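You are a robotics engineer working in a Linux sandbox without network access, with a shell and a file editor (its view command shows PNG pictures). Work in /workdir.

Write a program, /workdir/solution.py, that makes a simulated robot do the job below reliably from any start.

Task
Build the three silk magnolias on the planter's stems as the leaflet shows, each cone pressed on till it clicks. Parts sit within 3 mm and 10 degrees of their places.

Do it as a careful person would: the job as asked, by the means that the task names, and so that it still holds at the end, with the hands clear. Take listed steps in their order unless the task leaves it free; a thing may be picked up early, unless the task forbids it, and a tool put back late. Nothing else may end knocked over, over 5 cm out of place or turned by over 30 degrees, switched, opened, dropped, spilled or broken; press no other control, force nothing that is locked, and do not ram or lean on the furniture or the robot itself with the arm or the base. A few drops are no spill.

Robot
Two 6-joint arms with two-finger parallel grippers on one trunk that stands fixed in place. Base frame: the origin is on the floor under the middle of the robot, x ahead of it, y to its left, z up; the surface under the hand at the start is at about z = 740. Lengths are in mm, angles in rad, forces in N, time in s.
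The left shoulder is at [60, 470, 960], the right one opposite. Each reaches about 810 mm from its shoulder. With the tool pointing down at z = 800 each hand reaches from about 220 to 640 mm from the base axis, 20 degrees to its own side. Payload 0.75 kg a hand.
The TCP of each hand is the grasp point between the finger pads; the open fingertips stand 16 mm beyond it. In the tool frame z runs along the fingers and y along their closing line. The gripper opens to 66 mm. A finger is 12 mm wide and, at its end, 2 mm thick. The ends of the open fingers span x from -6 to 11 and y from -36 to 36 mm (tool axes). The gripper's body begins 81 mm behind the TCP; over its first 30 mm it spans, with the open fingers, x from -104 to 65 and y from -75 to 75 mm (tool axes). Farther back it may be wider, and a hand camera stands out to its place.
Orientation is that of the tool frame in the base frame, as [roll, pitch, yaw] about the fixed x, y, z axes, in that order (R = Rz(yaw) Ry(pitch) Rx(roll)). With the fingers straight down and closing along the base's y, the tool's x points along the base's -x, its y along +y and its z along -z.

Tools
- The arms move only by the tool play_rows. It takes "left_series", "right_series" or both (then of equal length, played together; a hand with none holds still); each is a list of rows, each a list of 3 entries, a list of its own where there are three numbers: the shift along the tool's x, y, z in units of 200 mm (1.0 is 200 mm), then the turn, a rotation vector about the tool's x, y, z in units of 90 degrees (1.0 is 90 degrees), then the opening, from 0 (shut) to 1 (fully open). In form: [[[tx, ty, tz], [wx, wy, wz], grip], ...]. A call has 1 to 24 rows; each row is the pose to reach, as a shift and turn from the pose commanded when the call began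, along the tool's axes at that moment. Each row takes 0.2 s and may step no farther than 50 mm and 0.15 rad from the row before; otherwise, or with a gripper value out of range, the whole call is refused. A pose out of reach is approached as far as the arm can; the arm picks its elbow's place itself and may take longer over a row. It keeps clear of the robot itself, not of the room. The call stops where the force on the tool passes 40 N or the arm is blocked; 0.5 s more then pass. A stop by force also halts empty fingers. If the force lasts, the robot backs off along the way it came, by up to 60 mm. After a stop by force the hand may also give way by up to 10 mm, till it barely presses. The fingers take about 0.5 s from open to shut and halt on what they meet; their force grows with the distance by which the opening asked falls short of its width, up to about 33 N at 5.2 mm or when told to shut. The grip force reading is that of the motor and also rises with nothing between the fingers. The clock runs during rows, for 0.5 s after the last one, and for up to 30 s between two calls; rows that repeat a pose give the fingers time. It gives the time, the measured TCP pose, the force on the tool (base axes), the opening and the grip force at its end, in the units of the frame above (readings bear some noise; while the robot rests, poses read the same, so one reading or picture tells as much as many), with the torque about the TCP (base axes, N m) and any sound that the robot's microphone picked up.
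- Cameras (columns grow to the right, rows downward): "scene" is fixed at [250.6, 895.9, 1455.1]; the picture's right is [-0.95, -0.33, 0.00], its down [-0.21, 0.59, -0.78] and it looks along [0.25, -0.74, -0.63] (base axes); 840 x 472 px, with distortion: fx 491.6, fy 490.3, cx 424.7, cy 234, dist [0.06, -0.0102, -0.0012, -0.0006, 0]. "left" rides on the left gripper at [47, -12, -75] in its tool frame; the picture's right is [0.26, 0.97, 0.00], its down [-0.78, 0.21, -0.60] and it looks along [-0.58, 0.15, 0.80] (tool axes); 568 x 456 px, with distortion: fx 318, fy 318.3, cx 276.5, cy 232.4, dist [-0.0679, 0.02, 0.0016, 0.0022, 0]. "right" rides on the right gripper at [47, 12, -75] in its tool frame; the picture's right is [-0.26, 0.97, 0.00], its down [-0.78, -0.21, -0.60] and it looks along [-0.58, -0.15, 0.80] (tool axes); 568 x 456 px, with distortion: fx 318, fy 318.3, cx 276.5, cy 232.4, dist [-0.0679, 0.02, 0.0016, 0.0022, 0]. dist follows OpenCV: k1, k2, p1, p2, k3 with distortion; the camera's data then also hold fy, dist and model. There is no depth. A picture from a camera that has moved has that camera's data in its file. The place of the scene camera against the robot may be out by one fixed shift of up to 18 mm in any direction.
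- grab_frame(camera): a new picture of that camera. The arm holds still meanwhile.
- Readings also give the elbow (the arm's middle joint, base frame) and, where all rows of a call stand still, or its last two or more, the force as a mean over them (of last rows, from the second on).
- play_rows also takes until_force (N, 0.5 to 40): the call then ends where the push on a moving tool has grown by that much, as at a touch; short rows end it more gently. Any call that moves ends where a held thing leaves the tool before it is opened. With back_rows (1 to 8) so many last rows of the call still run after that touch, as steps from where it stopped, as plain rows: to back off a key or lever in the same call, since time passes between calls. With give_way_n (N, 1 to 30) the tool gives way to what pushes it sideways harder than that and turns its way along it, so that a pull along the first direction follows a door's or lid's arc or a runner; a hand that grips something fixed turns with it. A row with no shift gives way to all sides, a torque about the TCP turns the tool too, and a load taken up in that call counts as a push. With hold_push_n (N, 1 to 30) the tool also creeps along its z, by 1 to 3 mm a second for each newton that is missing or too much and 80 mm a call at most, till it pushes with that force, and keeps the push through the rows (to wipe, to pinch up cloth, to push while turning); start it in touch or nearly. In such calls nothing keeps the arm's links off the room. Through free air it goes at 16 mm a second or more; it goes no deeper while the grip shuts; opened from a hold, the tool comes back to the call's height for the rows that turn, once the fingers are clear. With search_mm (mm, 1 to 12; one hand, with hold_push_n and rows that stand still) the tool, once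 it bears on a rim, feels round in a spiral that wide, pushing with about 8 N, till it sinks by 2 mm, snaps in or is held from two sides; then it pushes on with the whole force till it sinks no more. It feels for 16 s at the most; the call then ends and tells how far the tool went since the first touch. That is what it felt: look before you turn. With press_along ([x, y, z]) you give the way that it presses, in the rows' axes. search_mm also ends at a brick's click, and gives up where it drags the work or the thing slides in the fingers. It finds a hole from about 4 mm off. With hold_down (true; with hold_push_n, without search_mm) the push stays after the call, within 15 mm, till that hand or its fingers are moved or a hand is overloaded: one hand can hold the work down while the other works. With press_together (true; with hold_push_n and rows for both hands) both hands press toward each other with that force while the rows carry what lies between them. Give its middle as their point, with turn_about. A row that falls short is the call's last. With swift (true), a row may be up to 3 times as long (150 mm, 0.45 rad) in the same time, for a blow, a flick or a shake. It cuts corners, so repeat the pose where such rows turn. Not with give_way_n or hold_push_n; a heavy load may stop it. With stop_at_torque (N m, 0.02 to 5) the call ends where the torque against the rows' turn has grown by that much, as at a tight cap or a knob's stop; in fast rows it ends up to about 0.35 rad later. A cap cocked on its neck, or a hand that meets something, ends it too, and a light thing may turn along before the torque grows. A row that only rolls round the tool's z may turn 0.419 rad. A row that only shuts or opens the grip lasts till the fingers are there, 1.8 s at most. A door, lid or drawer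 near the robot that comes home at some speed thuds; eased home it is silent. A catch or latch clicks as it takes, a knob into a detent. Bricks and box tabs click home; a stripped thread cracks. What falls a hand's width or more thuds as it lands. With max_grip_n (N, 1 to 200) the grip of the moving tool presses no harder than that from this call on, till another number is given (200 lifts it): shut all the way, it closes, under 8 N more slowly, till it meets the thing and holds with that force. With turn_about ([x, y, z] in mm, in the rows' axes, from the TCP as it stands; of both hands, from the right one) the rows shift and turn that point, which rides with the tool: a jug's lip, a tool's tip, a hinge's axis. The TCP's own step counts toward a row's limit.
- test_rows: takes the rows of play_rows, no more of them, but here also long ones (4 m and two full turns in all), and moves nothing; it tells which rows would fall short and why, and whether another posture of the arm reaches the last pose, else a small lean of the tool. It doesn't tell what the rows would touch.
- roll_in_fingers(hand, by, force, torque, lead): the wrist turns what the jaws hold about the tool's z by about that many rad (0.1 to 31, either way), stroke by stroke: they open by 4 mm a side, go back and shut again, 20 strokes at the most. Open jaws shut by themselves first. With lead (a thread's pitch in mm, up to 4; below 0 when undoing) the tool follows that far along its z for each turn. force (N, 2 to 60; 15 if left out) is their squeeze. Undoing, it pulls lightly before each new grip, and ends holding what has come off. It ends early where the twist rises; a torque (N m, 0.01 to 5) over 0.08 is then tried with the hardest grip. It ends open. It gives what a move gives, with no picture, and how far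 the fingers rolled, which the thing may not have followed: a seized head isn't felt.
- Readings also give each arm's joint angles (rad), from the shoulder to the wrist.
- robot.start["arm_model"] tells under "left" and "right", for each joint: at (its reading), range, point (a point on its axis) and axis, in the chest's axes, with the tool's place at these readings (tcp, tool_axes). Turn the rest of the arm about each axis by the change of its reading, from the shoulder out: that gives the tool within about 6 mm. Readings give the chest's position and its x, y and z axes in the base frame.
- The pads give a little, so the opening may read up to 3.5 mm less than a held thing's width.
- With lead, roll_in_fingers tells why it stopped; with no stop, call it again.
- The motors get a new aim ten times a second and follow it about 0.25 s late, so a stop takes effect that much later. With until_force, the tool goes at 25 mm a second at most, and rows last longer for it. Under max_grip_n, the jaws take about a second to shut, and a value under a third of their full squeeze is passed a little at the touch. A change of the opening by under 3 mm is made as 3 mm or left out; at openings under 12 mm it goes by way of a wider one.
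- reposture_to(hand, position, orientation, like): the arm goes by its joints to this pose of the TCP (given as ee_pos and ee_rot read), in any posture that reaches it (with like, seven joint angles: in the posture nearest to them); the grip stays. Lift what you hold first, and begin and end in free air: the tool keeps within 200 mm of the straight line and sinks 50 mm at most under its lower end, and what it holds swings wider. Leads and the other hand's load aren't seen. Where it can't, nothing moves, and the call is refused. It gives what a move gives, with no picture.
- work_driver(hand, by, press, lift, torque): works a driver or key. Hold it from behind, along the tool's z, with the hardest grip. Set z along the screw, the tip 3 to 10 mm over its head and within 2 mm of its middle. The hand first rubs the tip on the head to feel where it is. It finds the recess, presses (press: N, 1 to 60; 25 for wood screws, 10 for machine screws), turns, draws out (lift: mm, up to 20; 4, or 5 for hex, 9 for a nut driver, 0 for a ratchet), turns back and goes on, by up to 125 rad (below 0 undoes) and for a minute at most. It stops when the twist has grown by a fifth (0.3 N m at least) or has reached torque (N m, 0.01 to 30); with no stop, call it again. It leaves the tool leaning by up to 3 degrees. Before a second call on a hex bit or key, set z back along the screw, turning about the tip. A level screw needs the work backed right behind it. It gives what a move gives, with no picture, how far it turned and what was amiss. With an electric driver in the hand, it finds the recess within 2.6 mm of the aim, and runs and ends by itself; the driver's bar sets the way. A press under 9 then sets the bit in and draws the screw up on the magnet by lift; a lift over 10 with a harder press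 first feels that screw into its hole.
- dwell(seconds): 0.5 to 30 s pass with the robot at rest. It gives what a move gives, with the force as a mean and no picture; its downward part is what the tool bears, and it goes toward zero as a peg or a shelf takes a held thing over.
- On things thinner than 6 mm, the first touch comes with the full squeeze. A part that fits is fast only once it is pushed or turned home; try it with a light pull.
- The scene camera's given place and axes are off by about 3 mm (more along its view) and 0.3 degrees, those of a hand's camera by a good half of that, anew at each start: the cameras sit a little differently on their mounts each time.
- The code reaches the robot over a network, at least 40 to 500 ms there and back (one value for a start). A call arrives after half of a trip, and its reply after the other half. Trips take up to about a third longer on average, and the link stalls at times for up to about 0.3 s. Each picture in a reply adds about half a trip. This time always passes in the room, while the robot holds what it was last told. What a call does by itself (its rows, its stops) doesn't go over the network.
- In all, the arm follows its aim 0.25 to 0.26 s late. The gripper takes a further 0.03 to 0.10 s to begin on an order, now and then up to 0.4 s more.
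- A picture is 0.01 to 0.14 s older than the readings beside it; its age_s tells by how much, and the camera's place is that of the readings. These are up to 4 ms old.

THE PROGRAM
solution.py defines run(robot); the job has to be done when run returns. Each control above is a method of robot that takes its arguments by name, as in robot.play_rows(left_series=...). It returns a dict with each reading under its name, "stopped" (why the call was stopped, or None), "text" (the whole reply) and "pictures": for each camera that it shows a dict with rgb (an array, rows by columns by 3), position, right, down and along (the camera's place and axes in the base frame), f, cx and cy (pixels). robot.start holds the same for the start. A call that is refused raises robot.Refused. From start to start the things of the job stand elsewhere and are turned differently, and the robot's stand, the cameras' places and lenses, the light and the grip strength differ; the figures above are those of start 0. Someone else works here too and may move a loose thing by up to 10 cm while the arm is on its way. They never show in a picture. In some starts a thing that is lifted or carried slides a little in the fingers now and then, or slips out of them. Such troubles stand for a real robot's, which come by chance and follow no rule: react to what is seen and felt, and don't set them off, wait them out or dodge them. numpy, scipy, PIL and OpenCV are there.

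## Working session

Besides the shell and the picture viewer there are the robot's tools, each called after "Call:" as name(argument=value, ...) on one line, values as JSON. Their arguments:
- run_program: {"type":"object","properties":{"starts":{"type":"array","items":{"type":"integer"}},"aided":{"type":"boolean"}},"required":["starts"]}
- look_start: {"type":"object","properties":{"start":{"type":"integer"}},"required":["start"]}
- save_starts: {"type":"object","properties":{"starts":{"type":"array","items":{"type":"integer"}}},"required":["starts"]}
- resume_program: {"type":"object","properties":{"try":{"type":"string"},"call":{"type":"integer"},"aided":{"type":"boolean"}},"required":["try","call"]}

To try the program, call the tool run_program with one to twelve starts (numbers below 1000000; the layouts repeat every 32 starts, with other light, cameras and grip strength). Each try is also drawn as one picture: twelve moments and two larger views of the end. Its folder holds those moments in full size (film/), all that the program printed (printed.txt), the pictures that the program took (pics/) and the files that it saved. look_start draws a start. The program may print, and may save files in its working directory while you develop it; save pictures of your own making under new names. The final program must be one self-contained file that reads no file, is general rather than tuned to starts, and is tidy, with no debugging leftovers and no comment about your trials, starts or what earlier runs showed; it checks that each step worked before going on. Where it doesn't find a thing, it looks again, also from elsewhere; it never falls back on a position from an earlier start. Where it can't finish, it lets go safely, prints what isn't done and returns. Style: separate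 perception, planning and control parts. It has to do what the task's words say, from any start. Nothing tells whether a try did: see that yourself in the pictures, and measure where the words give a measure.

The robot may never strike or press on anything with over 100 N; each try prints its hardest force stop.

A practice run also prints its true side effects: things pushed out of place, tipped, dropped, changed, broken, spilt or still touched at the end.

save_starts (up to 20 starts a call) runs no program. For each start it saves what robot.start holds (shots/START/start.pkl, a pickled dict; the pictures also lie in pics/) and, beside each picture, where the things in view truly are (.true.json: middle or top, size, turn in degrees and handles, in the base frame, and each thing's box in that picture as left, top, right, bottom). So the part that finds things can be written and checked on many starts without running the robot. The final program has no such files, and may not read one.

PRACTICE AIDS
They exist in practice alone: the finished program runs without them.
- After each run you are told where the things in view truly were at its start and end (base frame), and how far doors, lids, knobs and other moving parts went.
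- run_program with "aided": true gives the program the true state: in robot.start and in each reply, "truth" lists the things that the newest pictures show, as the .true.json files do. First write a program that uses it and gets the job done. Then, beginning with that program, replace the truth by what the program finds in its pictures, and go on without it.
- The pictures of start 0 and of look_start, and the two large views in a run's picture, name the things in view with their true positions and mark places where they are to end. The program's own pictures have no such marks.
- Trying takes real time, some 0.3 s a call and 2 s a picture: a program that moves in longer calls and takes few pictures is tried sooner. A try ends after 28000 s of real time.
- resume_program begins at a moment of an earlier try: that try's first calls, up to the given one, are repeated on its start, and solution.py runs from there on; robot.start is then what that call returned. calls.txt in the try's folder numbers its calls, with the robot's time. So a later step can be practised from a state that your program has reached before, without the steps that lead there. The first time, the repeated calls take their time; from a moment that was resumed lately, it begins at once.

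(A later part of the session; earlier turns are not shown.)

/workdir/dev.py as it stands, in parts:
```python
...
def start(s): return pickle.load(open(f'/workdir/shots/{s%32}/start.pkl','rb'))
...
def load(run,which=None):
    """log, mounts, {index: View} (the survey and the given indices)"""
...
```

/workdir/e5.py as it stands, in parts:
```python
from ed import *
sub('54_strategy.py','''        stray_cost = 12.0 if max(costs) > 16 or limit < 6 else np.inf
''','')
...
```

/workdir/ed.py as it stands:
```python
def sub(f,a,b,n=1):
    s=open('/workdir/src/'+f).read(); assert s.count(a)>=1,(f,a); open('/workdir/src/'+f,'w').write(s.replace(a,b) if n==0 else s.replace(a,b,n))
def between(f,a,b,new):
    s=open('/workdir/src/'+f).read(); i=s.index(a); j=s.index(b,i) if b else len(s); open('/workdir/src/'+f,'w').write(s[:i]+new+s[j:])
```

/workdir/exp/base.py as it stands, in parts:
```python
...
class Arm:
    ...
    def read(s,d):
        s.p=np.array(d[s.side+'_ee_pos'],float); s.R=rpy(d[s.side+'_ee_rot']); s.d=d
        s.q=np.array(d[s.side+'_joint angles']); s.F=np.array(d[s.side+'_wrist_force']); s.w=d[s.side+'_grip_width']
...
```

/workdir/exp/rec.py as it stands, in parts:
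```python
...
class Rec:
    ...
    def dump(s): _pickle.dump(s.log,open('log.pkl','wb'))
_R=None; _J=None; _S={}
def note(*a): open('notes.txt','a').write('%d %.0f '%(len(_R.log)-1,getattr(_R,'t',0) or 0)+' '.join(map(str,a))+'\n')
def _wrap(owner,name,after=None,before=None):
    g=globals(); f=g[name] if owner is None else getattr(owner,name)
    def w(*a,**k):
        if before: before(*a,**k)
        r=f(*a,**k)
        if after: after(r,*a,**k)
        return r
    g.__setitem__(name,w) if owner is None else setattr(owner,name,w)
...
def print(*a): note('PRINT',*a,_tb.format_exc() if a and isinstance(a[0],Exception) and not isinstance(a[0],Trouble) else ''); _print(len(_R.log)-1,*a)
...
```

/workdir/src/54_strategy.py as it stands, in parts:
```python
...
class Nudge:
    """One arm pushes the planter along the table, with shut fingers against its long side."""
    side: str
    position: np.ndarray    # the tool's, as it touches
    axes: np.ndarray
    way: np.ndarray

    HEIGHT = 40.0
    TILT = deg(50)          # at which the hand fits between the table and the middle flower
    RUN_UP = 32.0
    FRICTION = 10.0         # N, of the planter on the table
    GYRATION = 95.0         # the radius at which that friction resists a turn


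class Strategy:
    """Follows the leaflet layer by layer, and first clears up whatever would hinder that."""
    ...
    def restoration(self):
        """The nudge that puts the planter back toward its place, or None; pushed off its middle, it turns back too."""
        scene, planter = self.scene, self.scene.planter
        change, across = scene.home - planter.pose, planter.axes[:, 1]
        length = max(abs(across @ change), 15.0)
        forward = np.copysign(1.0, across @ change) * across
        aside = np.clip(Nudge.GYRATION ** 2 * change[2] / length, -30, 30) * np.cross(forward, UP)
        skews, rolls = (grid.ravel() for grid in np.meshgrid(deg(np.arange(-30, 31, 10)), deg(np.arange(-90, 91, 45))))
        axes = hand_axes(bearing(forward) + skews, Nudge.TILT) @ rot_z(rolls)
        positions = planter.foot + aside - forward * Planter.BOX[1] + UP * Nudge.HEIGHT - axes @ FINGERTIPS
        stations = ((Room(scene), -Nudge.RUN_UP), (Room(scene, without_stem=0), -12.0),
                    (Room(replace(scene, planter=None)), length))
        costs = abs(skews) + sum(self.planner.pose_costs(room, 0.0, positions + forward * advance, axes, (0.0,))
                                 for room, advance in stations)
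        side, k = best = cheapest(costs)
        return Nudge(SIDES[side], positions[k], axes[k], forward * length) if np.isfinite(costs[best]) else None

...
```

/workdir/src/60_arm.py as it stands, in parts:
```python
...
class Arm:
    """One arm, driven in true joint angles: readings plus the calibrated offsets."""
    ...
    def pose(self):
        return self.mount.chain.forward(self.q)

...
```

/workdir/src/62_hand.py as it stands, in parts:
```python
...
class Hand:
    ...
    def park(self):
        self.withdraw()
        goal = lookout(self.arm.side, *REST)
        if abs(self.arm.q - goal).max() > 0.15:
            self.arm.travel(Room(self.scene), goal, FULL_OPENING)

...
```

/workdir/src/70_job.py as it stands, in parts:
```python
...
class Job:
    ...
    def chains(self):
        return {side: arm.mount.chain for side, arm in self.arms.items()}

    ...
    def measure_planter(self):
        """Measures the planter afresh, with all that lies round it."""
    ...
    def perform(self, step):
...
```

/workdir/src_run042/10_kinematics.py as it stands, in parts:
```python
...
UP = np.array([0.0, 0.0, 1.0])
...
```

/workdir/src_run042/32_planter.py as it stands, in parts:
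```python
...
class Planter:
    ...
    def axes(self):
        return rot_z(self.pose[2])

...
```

View /workdir/runs/044_start358/film.png

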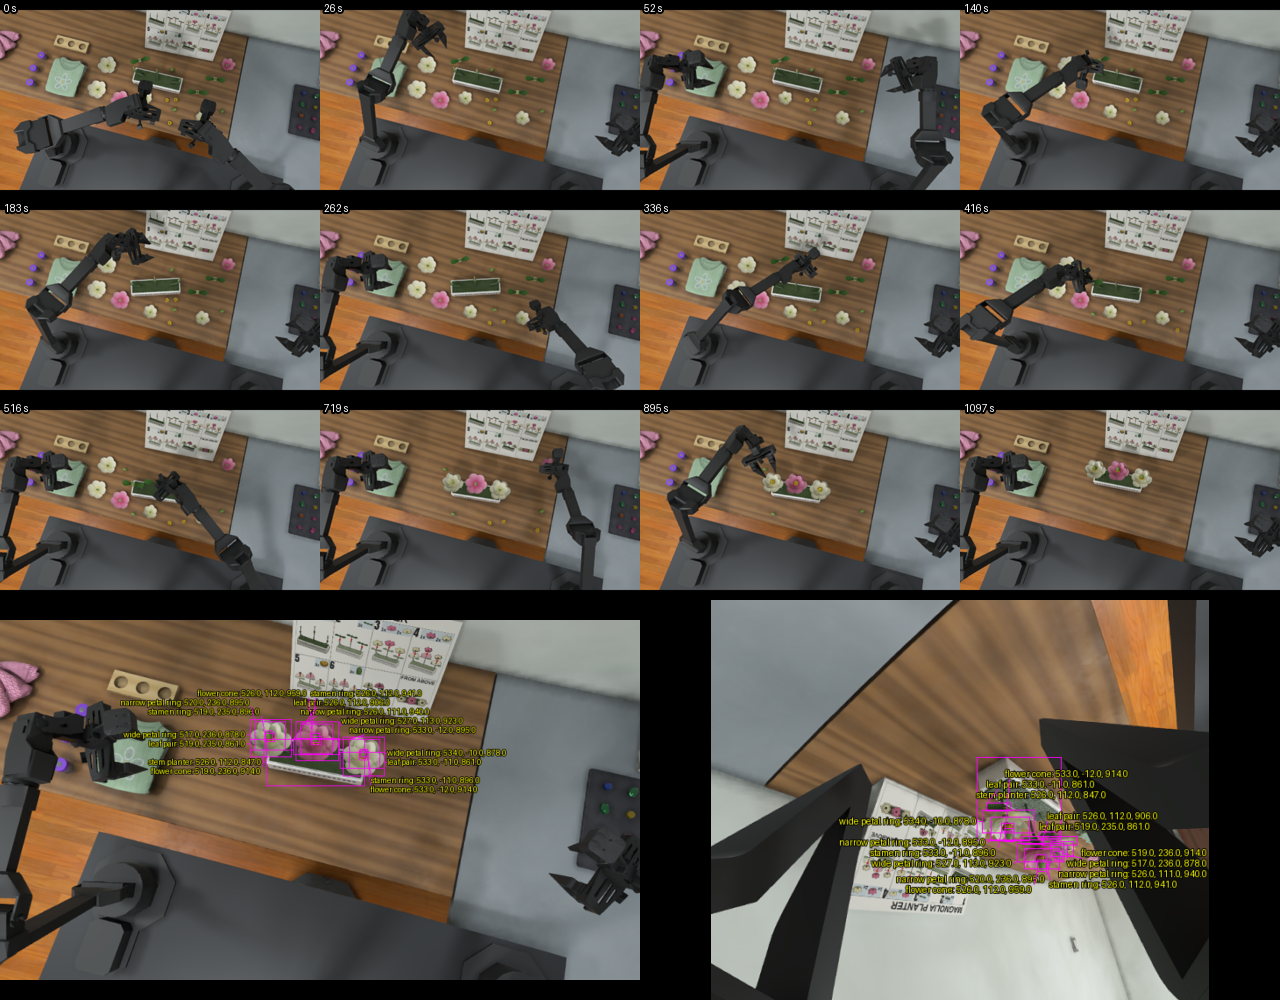

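```bash
cd /workdir && export OMP_NUM_THREADS=1 OPENBLAS_NUM_THREADS=1 && cat > /tmp/e4.py <<'EOF'
exec(open('/workdir/ed.py').read())
sub('54_strategy.py','    HEIGHT = 40.0\n','    NEAR_ENOUGH = 36.0      # to its place; it is pushed no farther, as that may shake the flowers round\n    HEIGHT = 18.0\n')
sub('54_strategy.py','GYRATION = 95.0','GYRATION = 70.0')
between('54_strategy.py','        change, across = scene.home','        skews, rolls =','''        along, across, turn = (scene.home - planter.pose) @ planter.axes
        length = max(abs(across) - np.sqrt(max(Nudge.NEAR_ENOUGH ** 2 - along ** 2, 0)), 15.0)
        forward = np.copysign(1.0, across) * planter.axes[:, 1]
        aside = np.clip(Nudge.GYRATION ** 2 * turn / length, -30, 30) * np.cross(forward, UP)
''')
EOF
python3 /tmp/e4.py && python3 build.py && python3 lint.py && python3 t_nudge.py | grep -v " False along" | cut -c1-200
cat > exp/nud.py <<'EOF'
_STEP=[3.0]
_sl=Arm.slide
def _slide(a,p,ax,step=12.0,*r,**k): return _sl(a,p,ax,_STEP[0] if abs(a.force[:2]).max()>1 else step,*r,**k)
Arm.slide=_slide
_TR=[]
def _truth(tag):
    d=_R.grab_frame(camera='scene'); _TR.append((tag,Nudge.HEIGHT,_STEP[0],d.get('truth'))); _pickle.dump(_TR,open('tr.pkl','wb'))
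_wrap(Hand,'nudge',lambda r,h,n:(h.park(),_truth('after')),lambda h,n:_truth('before'))
_work=Job.work
def _w(j):
    _work(j)
    if not j.scene.planter.complete: return
    V=[(18.,1.5),(18.,7.),(40.,3.)]; k=int(_R.start['pictures']['left']['f']*10)%3
    for Nudge.HEIGHT,_STEP[0] in V[k:]+V[:k]:
        p=j.scene.planter; f=p.axes[:,1]*np.sign(p.axes[0,1]); j.scene.home=p.pose+f*(36+35)
        if p.pose[0]>600: break
        s=Strategy(j.scene,j.chains()).restoration()
        if s is None: note('no nudge'); continue
        j.perform(s); j.measure_planter()
Job.work=_w
EOF
python3 build.py exp/rec.py exp/nud.py
```

```text
never loaded: ['__init__', '__str__', '_']
undefined: set()
blank runs: [] single before banner []
021_start26 26 True along -19 across -57 turn 1 ('left', 'skew 0', 'xz 0.00', 'mom 5', array([-1.08,  0.92,  1.37,  1.07,  1.04, -0.53]), 'gap 11', 'm 0.25', True, True)
022_start32 0 True along 40 across -23 turn 24 ('left', 'skew 10', 'xz 0.00', 'mom 30', array([-0.93,  0.81,  1.63,  1.54,  0.59, -0.56]), 'gap 16', 'm 0.28', True, True)
023_start64 0 True along -65 across -18 turn 21 ('left', 'skew 20', 'xz 0.00', 'mom 30', array([-0.79,  0.76,  1.74,  1.57,  0.64, -0.67]), 'gap 17', 'm 0.35', True, True)
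023_start66 2 True along -22 across -50 turn 19 ('left', 'skew 0', 'xz 0.00', 'mom 30', array([-1.14,  0.82,  1.61,  1.57,  0.55, -0.53]), 'gap 15', 'm 0.29', True, True)
023_start70 6 True along 5 across -79 turn -16 ('left', 'skew 10', 'xz 0.00', 'mom -30', array([-1.23,  0.87,  1.49,  0.97,  1.18, -0.71]), 'gap 13', 'm 0.31', True, True)
024_start64 0 True along 39 across -24 turn 24 ('left', 'skew 10', 'xz 0.00', 'mom 30', array([-0.93,  0.8 ,  1.64,  1.55,  0.59, -0.57]), 'gap 16', 'm 0.29', True, True)
024_start70 6 True along 5 across -76 turn -15 ('left', 'skew 10', 'xz 0.00', 'mom -30', array([-1.22,  0.85,  1.53,  0.99,  1.15, -0.71]), 'gap 14', 'm 0.32', True, True)
025_start85 21 True along -30 across -52 turn -0 ('left', 'skew 0', 'xz 0.00', 'mom -1', array([-1.09,  0.7 ,  1.88,  1.53,  0.73, -0.8 ]), 'gap 11', 'm 0.43', True, True)
032_start102 6 True along 9 across -70 turn -3 ('left', 'skew 0', 'xz 0.00', 'mom -7', array([-1.18,  0.72,  1.84,  1.37,  0.84, -0.79]), 'gap 10', 'm 0.43', True, True)
032_start98 2 True along -10 across -54 turn 21 ('right', 'skew 10', 'xz 0.00', 'mom 30', array([ 1.23,  1.  ,  1.2 , -1.  ,  1.13, -2.68]), 'gap 16', 'm 0.20', True, True)
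041_start117 21 True along 35 across 56 turn 1 ('left', 'skew 0', 'xz 0.00', 'mom 2', array([-1.08,  0.69,  1.91,  1.59,  0.72, -0.84]), 'gap 11', 'm 0.40', True, True)
041_start128 0 True along -40 across 23 turn 24 ('left', 'skew 10', 'xz 0.00', 'mom 30', array([-0.92,  0.8 ,  1.63,  1.55,  0.58, -0.56]), 'gap 16', 'm 0.29', True, True)
044_start322 2 True along 14 across 53 turn 20 ('right', 'skew 10', 'xz 0.00', 'mom 30', array([ 1.23,  1.  ,  1.2 , -1.01,  1.12, -2.68]), 'gap 16', 'm 0.20', True, True)
044_start326 6 True along -12 across 77 turn -17 ('left', 'skew 10', 'xz 0.00', 'mom -30', array([-1.22,  0.9 ,  1.43,  0.95,  1.2 , -0.68]), 'gap 15', 'm 0.28', True, True)
044_start341 21 True along 34 across 55 turn 1 ('left', 'skew 0', 'xz 0.00', 'mom 2', array([-1.08,  0.69,  1.91,  1.58,  0.71, -0.83]), 'gap 11', 'm 0.41', True, True)
044_start354 2 True along 22 across 51 turn 19 ('left', 'skew 0', 'xz 0.00', 'mom 30', array([-1.14,  0.81,  1.62,  1.59,  0.54, -0.55]), 'gap 15', 'm 0.28', True, True)
044_start358 6 True along -6 across 67 turn -5 ('left', 'skew 0', 'xz 0.00', 'mom -12', array([-1.17,  0.72,  1.83,  1.34,  0.85, -0.79]), 'gap 11', 'm 0.44', True, True)
044_start373 21 True along 36 across 55 turn 0 ('left', 'skew 0', 'xz 0.00', 'mom 0', array([-1.09,  0.69,  1.91,  1.57,  0.72, -0.83]), 'gap 11', 'm 0.41', True, True)
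044_start386 2 True along 21 across 50 turn 19 ('left', 'skew 0', 'xz 0.00', 'mom 30', array([-1.14,  0.81,  1.61,  1.58,  0.54, -0.54]), 'gap 15', 'm 0.28', True, True)
044_start390 6 True along -9 across 80 turn -16 ('left', 'skew 10', 'xz 0.00', 'mom -30', array([-1.23,  0.87,  1.48,  0.97,  1.18, -0.7 ]), 'gap 13', 'm 0.30', True, True)
044_start405 21 True along 35 across 55 turn 1 ('left', 'skew 0', 'xz 0.00', 'mom 2', array([-1.08,  0.69,  1.91,  1.59,  0.71, -0.83]), 'gap 11', 'm 0.40', True, True)
```

Call:
run_program(starts=[418,422,437,450,454,469,486,501], aided=true)

```text
start 418: the program ran to its end; ended at 1181 s after 643 calls; force stops 0; side effects: none; picture: runs/045_start418/film.png
truly, at the start (base frame, mm): stem planter middle [519.0, -53.0, 847.0], turned -94.0 degrees; leaf pair middle [654.0, 103.0, 746.0], turned -66.0 degrees; wide petal ring middle [344.0, 343.0, 751.0], turned -84.0 degrees; narrow petal ring middle [336.0, -279.0, 756.0], turned -61.0 degrees; stamen ring middle [416.0, -102.0, 745.0], turned -79.0 degrees; leaf pair middle [498.0, -279.0, 746.0], turned 6.0 degrees; wide petal ring middle [358.0, 182.0, 751.0], turned -57.0 degrees; narrow petal ring middle [484.0, -410.0, 756.0], turned -114.0 degrees; stamen ring middle [289.0, -75.0, 745.0], turned 174.0 degrees; leaf pair middle [647.0, -254.0, 746.0], turned 103.0 degrees; wide petal ring middle [537.0, 202.0, 751.0], turned -172.0 degrees; narrow petal ring middle [316.0, -165.0, 756.0], turned 78.0 degrees; stamen ring middle [355.0, 78.0, 745.0], turned -78.0 degrees; flower cone middle [628.0, -36.0, 748.0], turned -147.0 degrees; flower cone middle [360.0, 12.0, 748.0], turned -30.0 degrees; flower cone middle [409.0, -47.0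, 748.0], turned -73.0 degrees
truly, at the end (base frame, mm): stem planter middle [594.0, -60.0, 847.0], turned -112.0 degrees; leaf pair middle [639.0, 54.0, 861.0], turned -106.0 degrees; wide petal ring middle [641.0, 55.0, 878.0], turned 14.0 degrees; narrow petal ring middle [547.0, -176.0, 895.0], turned -118.0 degrees; stamen ring middle [593.0, -60.0, 941.0], turned -74.0 degrees; leaf pair middle [547.0, -175.0, 861.0], turned -118.0 degrees; wide petal ring middle [592.0, -59.0, 923.0], turned 127.0 degrees; narrow petal ring middle [592.0, -59.0, 940.0], turned 127.0 degrees; stamen ring middle [547.0, -175.0, 896.0], turned -21.0 degrees; leaf pair middle [593.0, -60.0, 906.0], turned 69.0 degrees; wide petal ring middle [546.0, -176.0, 878.0], turned -118.0 degrees; narrow petal ring middle [638.0, 55.0, 895.0], turned 138.0 degrees; stamen ring middle [639.0, 54.0, 896.0], turned -177.0 degrees; flower cone middle [547.0, -175.0, 914.0], turned -22.0 degrees; flower cone middle [594.0, -60.0, 959.0], turned 180.0 degrees; flower cone middle [640.0, 55.0, 914.0], turned 64.0 degrees
485 the cone or its neighbours lie otherwise than planned

start 422: the program ran to its end; ended at 1424 s after 688 calls; force stops 0; side effects: none; picture: runs/045_start422/film.png
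truly, at the start (base frame, mm): stem planter middle [523.0, 117.0, 847.0], turned 91.0 degrees; leaf pair middle [629.0, 257.0, 746.0], turned 119.0 degrees; wide petal ring middle [388.0, 446.0, 751.0], turned 89.0 degrees; narrow petal ring middle [378.0, -180.0, 756.0], turned 22.0 degrees; stamen ring middle [446.0, -12.0, 745.0], turned -35.0 degrees; leaf pair middle [521.0, -124.0, 746.0], turned 100.0 degrees; wide petal ring middle [362.0, 296.0, 751.0], turned -9.0 degrees; narrow petal ring middle [726.0, -260.0, 756.0], turned -74.0 degrees; stamen ring middle [306.0, -10.0, 745.0], turned -28.0 degrees; leaf pair middle [626.0, -208.0, 746.0], turned -84.0 degrees; wide petal ring middle [546.0, 433.0, 751.0], turned -8.0 degrees; narrow petal ring middle [407.0, 159.0, 756.0], turned -156.0 degrees; stamen ring middle [430.0, 37.0, 745.0], turned 98.0 degrees; flower cone middle [385.0, -17.0, 748.0], turned 117.0 degrees; flower cone middle [619.0, 52.0, 748.0], turned -30.0 degrees; flower cone middle [447.0, -285.0, 748.0], turned -41.0 degrees
truly, at the end (base frame, mm): stem planter middle [598.0, 114.0, 847.0], turned 93.0 degrees; leaf pair middle [591.0, 237.0, 861.0], turned 101.0 degrees; wide petal ring middle [589.0, 238.0, 878.0], turned 162.0 degrees; narrow petal ring middle [605.0, -10.0, 895.0], turned -95.0 degrees; stamen ring middle [606.0, -9.0, 896.0], turned 10.0 degrees; leaf pair middle [605.0, -9.0, 861.0], turned 91.0 degrees; wide petal ring middle [599.0, 115.0, 923.0], turned 34.0 degrees; narrow petal ring middle [598.0, 113.0, 940.0], turned -85.0 degrees; stamen ring middle [591.0, 237.0, 896.0], turned 26.0 degrees; leaf pair middle [598.0, 114.0, 906.0], turned -85.0 degrees; wide petal ring middle [607.0, -8.0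, 878.0], turned 28.0 degrees; narrow petal ring middle [592.0, 238.0, 895.0], turned 44.0 degrees; stamen ring middle [598.0, 114.0, 941.0], turned 72.0 degrees; flower cone middle [591.0, 238.0, 914.0], turned 30.0 degrees; flower cone middle [598.0, 114.0, 959.0], turned -174.0 degrees; flower cone middle [606.0, -10.0, 914.0], turned -78.0 degrees

start 437: the program ran to its end; ended at 1226 s after 697 calls; force stops 0; side effects: none; picture: runs/045_start437/film.png
truly, at the start (base frame, mm): stem planter middle [536.0, 74.0, 847.0], turned -93.0 degrees; leaf pair middle [606.0, 299.0, 746.0], turned -40.0 degrees; wide petal ring middle [398.0, 428.0, 751.0], turned -98.0 degrees; narrow petal ring middle [325.0, -277.0, 756.0], turned -95.0 degrees; stamen ring middle [335.0, 57.0, 745.0], turned 82.0 degrees; leaf pair middle [645.0, 42.0, 746.0], turned -102.0 degrees; wide petal ring middle [370.0, 230.0, 751.0], turned -132.0 degrees; narrow petal ring middle [568.0, -261.0, 756.0], turned 93.0 degrees; stamen ring middle [288.0, -129.0, 745.0], turned 64.0 degrees; leaf pair middle [410.0, -261.0, 746.0], turned -90.0 degrees; wide petal ring middle [545.0, 435.0, 751.0], turned -95.0 degrees; narrow petal ring middle [371.0, -128.0, 756.0], turned 154.0 degrees; stamen ring middle [317.0, 110.0, 745.0], turned -97.0 degrees; flower cone middle [405.0, -2.0, 748.0], turned -38.0 degrees; flower cone middle [713.0, -190.0, 748.0], turned 5.0 degrees; flower cone middle [544.0, -110.0, 748.0], turned -37.0 degrees
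truly, at the end (base frame, mm): stem planter middle [626.0, 101.0, 847.0], turned -93.0 degrees; leaf pair middle [632.0, 224.0, 861.0], turned -86.0 degrees; wide petal ring middle [633.0, 225.0, 878.0], turned 36.0 degrees; narrow petal ring middle [618.0, -22.0, 895.0], turned 141.0 degrees; stamen ring middle [625.0, 101.0, 941.0], turned 4.0 degrees; leaf pair middle [625.0, 101.0, 906.0], turned -96.0 degrees; wide petal ring middle [624.0, 102.0, 923.0], turned 143.0 degrees; narrow petal ring middle [624.0, 102.0, 940.0], turned 143.0 degrees; stamen ring middle [619.0, -22.0, 896.0], turned -101.0 degrees; leaf pair middle [619.0, -22.0, 861.0], turned -95.0 degrees; wide petal ring middle [617.0, -21.0, 878.0], turned 141.0 degrees; narrow petal ring middle [631.0, 225.0, 895.0], turned 156.0 degrees; stamen ring middle [632.0, 224.0, 896.0], turned 115.0 degrees; flower cone middle [626.0, 101.0, 959.0], turned -121.0 degrees; flower cone middle [619.0, -23.0, 914.0], turned -63.0 degrees; flower cone middle [632.0, 225.0, 914.0], turned 40.0 degrees
120 the fingers missed the leaf pair
123 the leaf pair isn't where it was

start 450: the program ran to its end; ended at 1212 s after 661 calls; force stops 0; side effects: none; picture: runs/045_start450/film.png
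truly, at the start (base frame, mm): stem planter middle [519.0, -52.0, 847.0], turned -94.0 degrees; leaf pair middle [654.0, 104.0, 746.0], turned -66.0 degrees; wide petal ring middle [344.0, 343.0, 751.0], turned -84.0 degrees; narrow petal ring middle [336.0, -279.0, 756.0], turned -61.0 degrees; stamen ring middle [416.0, -102.0, 745.0], turned -79.0 degrees; leaf pair middle [498.0, -279.0, 746.0], turned 6.0 degrees; wide petal ring middle [358.0, 182.0, 751.0], turned -57.0 degrees; narrow petal ring middle [484.0, -410.0, 756.0], turned -114.0 degrees; stamen ring middle [289.0, -74.0, 745.0], turned 174.0 degrees; leaf pair middle [647.0, -254.0, 746.0], turned 103.0 degrees; wide petal ring middle [537.0, 202.0, 751.0], turned -172.0 degrees; narrow petal ring middle [316.0, -165.0, 756.0], turned 78.0 degrees; stamen ring middle [355.0, 78.0, 745.0], turned -78.0 degrees; flower cone middle [628.0, -35.0, 748.0], turned -147.0 degrees; flower cone middle [360.0, 12.0, 748.0], turned -30.0 degrees; flower cone middle [409.0, -47.0, 748.0], turned -73.0 degrees
truly, at the end (base frame, mm): stem planter middle [603.0, -59.0, 847.0], turned -113.0 degrees; leaf pair middle [651.0, 55.0, 861.0], turned 70.0 degrees; wide petal ring middle [652.0, 56.0, 878.0], turned 10.0 degrees; narrow petal ring middle [554.0, -171.0, 895.0], turned 115.0 degrees; stamen ring middle [555.0, -172.0, 896.0], turned -78.0 degrees; leaf pair middle [555.0, -172.0, 861.0], turned -122.0 degrees; wide petal ring middle [602.0, -57.0, 923.0], turned 125.0 degrees; narrow petal ring middle [602.0, -58.0, 940.0], turned 126.0 degrees; stamen ring middle [603.0, -59.0, 941.0], turned -4.0 degrees; leaf pair middle [603.0, -58.0, 906.0], turned 65.0 degrees; wide petal ring middle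 [554.0, -174.0, 878.0], turned -122.0 degrees; narrow petal ring middle [650.0, 56.0, 895.0], turned 136.0 degrees; stamen ring middle [651.0, 55.0, 896.0], turned -179.0 degrees; flower cone middle [555.0, -173.0, 914.0], turned -72.0 degrees; flower cone middle [651.0, 56.0, 914.0], turned 104.0 degrees; flower cone middle [603.0, -59.0, 959.0], turned -142.0 degrees

start 454: the program ran to its end; ended at 1352 s after 724 calls; force stops 0; side effects: none; picture: runs/045_start454/film.png
truly, at the start (base frame, mm): stem planter middle [523.0, 117.0, 847.0], turned 91.0 degrees; leaf pair middle [629.0, 257.0, 746.0], turned 119.0 degrees; wide petal ring middle [388.0, 446.0, 751.0], turned 89.0 degrees; narrow petal ring middle [378.0, -180.0, 756.0], turned 22.0 degrees; stamen ring middle [446.0, -12.0, 745.0], turned -35.0 degrees; leaf pair middle [522.0, -124.0, 746.0], turned 100.0 degrees; wide petal ring middle [361.0, 296.0, 751.0], turned -9.0 degrees; narrow petal ring middle [726.0, -260.0, 756.0], turned -74.0 degrees; stamen ring middle [306.0, -10.0, 745.0], turned -28.0 degrees; leaf pair middle [626.0, -207.0, 746.0], turned -84.0 degrees; wide petal ring middle [546.0, 433.0, 751.0], turned -7.0 degrees; narrow petal ring middle [407.0, 159.0, 756.0], turned -156.0 degrees; stamen ring middle [430.0, 37.0, 745.0], turned 98.0 degrees; flower cone middle [385.0, -17.0, 748.0], turned 117.0 degrees; flower cone middle [619.0, 52.0, 748.0], turned -30.0 degrees; flower cone middle [447.0, -285.0, 748.0], turned -41.0 degrees
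truly, at the end (base frame, mm): stem planter middle [608.0, 110.0, 847.0], turned 98.0 degrees; leaf pair middle [591.0, 232.0, 861.0], turned 106.0 degrees; wide petal ring middle [589.0, 233.0, 878.0], turned 169.0 degrees; narrow petal ring middle [625.0, -13.0, 895.0], turned -89.0 degrees; stamen ring middle [624.0, -12.0, 896.0], turned 70.0 degrees; leaf pair middle [624.0, -12.0, 861.0], turned 96.0 degrees; wide petal ring middle [609.0, 111.0, 923.0], turned 42.0 degrees; narrow petal ring middle [608.0, 109.0, 940.0], turned -77.0 degrees; stamen ring middle [607.0, 110.0, 941.0], turned -14.0 degrees; leaf pair middle [607.0, 110.0, 906.0], turned -78.0 degrees; wide petal ring middle [626.0, -11.0, 878.0], turned 31.0 degrees; narrow petal ring middle [591.0, 233.0, 895.0], turned 50.0 degrees; stamen ring middle [591.0, 232.0, 896.0], turned 69.0 degrees; flower cone middle [608.0, 110.0, 959.0], turned 100.0 degrees; flower cone middle [591.0, 233.0, 914.0], turned 62.0 degrees; flower cone middle [625.0, -13.0, 914.0], turned -91.0 degrees
553 the fingers missed the cone
556 the cone isn't where it was

start 469: the program ran to its end; ended at 1241 s after 661 calls; force stops 0; side effects: none; picture: runs/045_start469/film.png
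truly, at the start (base frame, mm): stem planter middle [536.0, 74.0, 847.0], turned -93.0 degrees; leaf pair middle [606.0, 299.0, 746.0], turned -40.0 degrees; wide petal ring middle [398.0, 428.0, 751.0], turned -98.0 degrees; narrow petal ring middle [325.0, -277.0, 756.0], turned -95.0 degrees; stamen ring middle [335.0, 57.0, 745.0], turned 82.0 degrees; leaf pair middle [645.0, 42.0, 746.0], turned -102.0 degrees; wide petal ring middle [370.0, 230.0, 751.0], turned -132.0 degrees; narrow petal ring middle [568.0, -261.0, 756.0], turned 93.0 degrees; stamen ring middle [288.0, -129.0, 745.0], turned 64.0 degrees; leaf pair middle [410.0, -261.0, 746.0], turned -90.0 degrees; wide petal ring middle [545.0, 435.0, 751.0], turned -95.0 degrees; narrow petal ring middle [371.0, -128.0, 756.0], turned 154.0 degrees; stamen ring middle [317.0, 110.0, 745.0], turned -97.0 degrees; flower cone middle [405.0, -2.0, 748.0], turned -38.0 degrees; flower cone middle [713.0, -190.0, 748.0], turned 5.0 degrees; flower cone middle [544.0, -110.0, 748.0], turned -37.0 degrees
truly, at the end (base frame, mm): stem planter middle [633.0, 102.0, 847.0], turned -94.0 degrees; leaf pair middle [641.0, 225.0, 861.0], turned -86.0 degrees; wide petal ring middle [642.0, 226.0, 878.0], turned 34.0 degrees; narrow petal ring middle [623.0, -21.0, 895.0], turned 135.0 degrees; stamen ring middle [632.0, 102.0, 941.0], turned 7.0 degrees; leaf pair middle [632.0, 102.0, 906.0], turned -98.0 degrees; wide petal ring middle [631.0, 103.0, 923.0], turned 142.0 degrees; narrow petal ring middle [631.0, 103.0, 940.0], turned 142.0 degrees; stamen ring middle [624.0, -21.0, 896.0], turned -104.0 degrees; leaf pair middle [624.0, -21.0, 861.0], turned 80.0 degrees; wide petal ring middle [623.0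, -20.0, 878.0], turned 135.0 degrees; narrow petal ring middle [639.0, 225.0, 895.0], turned 157.0 degrees; stamen ring middle [641.0, 225.0, 896.0], turned 112.0 degrees; flower cone middle [633.0, 102.0, 959.0], turned -116.0 degrees; flower cone middle [625.0, -22.0, 914.0], turned -107.0 degrees; flower cone middle [641.0, 226.0, 914.0], turned 39.0 degrees

start 486: the program ran to its end; ended at 1204 s after 684 calls; force stops 0; side effects: none; picture: runs/045_start486/film.png
truly, at the start (base frame, mm): stem planter middle [523.0, 117.0, 847.0], turned 91.0 degrees; leaf pair middle [629.0, 257.0, 746.0], turned 119.0 degrees; wide petal ring middle [388.0, 446.0, 751.0], turned 89.0 degrees; narrow petal ring middle [378.0, -180.0, 756.0], turned 22.0 degrees; stamen ring middle [446.0, -12.0, 745.0], turned -35.0 degrees; leaf pair middle [521.0, -124.0, 746.0], turned 100.0 degrees; wide petal ring middle [362.0, 296.0, 751.0], turned -9.0 degrees; narrow petal ring middle [726.0, -260.0, 756.0], turned -74.0 degrees; stamen ring middle [306.0, -10.0, 745.0], turned -28.0 degrees; leaf pair middle [626.0, -208.0, 746.0], turned -84.0 degrees; wide petal ring middle [546.0, 433.0, 751.0], turned -8.0 degrees; narrow petal ring middle [407.0, 159.0, 756.0], turned -156.0 degrees; stamen ring middle [430.0, 37.0, 745.0], turned 98.0 degrees; flower cone middle [385.0, -17.0, 748.0], turned 117.0 degrees; flower cone middle [619.0, 52.0, 748.0], turned -30.0 degrees; flower cone middle [447.0, -285.0, 748.0], turned -41.0 degrees
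truly, at the end (base frame, mm): stem planter middle [593.0, 113.0, 847.0], turned 92.0 degrees; leaf pair middle [589.0, 236.0, 861.0], turned 98.0 degrees; wide petal ring middle [587.0, 237.0, 878.0], turned 160.0 degrees; narrow petal ring middle [597.0, -11.0, 895.0], turned -97.0 degrees; stamen ring middle [597.0, -10.0, 896.0], turned 10.0 degrees; leaf pair middle [597.0, -10.0, 861.0], turned 86.0 degrees; wide petal ring middle [594.0, 114.0, 923.0], turned 31.0 degrees; narrow petal ring middle [593.0, 112.0, 940.0], turned -87.0 degrees; stamen ring middle [589.0, 237.0, 896.0], turned 24.0 degrees; leaf pair middle [593.0, 113.0, 906.0], turned -87.0 degrees; wide petal ring middle [598.0, -10.0, 878.0], turned 24.0 degrees; narrow petal ring middle [590.0, 237.0, 895.0], turned 42.0 degrees; stamen ring middle [593.0, 113.0, 941.0], turned 70.0 degrees; flower cone middle [589.0, 237.0, 914.0], turned 24.0 degrees; flower cone middle [593.0, 113.0, 959.0], turned -131.0 degrees; flower cone middle [597.0, -11.0, 914.0], turned -80.0 degrees

start 501: the program ran to its end; ended at 1216 s after 691 calls; force stops 0; side effects: none; picture: runs/045_start501/film.png
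truly, at the start (base frame, mm): stem planter middle [536.0, 74.0, 847.0], turned -93.0 degrees; leaf pair middle [606.0, 299.0, 746.0], turned -40.0 degrees; wide petal ring middle [398.0, 428.0, 751.0], turned -98.0 degrees; narrow petal ring middle [325.0, -277.0, 756.0], turned -95.0 degrees; stamen ring middle [335.0, 57.0, 745.0], turned 82.0 degrees; leaf pair middle [645.0, 42.0, 746.0], turned -102.0 degrees; wide petal ring middle [370.0, 230.0, 751.0], turned -132.0 degrees; narrow petal ring middle [568.0, -261.0, 756.0], turned 93.0 degrees; stamen ring middle [288.0, -129.0, 745.0], turned 64.0 degrees; leaf pair middle [410.0, -261.0, 746.0], turned -90.0 degrees; wide petal ring middle [545.0, 435.0, 751.0], turned -95.0 degrees; narrow petal ring middle [371.0, -128.0, 756.0], turned 154.0 degrees; stamen ring middle [317.0, 110.0, 745.0], turned -97.0 degrees; flower cone middle [405.0, -2.0, 748.0], turned -38.0 degrees; flower cone middle [713.0, -190.0, 748.0], turned 5.0 degrees; flower cone middle [544.0, -110.0, 748.0], turned -37.0 degrees
truly, at the end (base frame, mm): stem planter middle [635.0, 102.0, 847.0], turned -94.0 degrees; leaf pair middle [643.0, 225.0, 861.0], turned -89.0 degrees; wide petal ring middle [644.0, 226.0, 878.0], turned 33.0 degrees; narrow petal ring middle [625.0, -21.0, 895.0], turned 133.0 degrees; stamen ring middle [634.0, 102.0, 941.0], turned 10.0 degrees; leaf pair middle [635.0, 102.0, 906.0], turned -96.0 degrees; wide petal ring middle [633.0, 103.0, 923.0], turned 144.0 degrees; narrow petal ring middle [633.0, 102.0, 940.0], turned 145.0 degrees; stamen ring middle [626.0, -21.0, 896.0], turned -101.0 degrees; leaf pair middle [626.0, -22.0, 861.0], turned 77.0 degrees; wide petal ring middle [625.0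, -20.0, 878.0], turned 133.0 degrees; narrow petal ring middle [641.0, 225.0, 895.0], turned 157.0 degrees; stamen ring middle [643.0, 225.0, 896.0], turned 118.0 degrees; flower cone middle [635.0, 102.0, 959.0], turned -116.0 degrees; flower cone middle [626.0, -22.0, 914.0], turned 160.0 degrees; flower cone middle [643.0, 225.0, 914.0], turned 82.0 degrees
```

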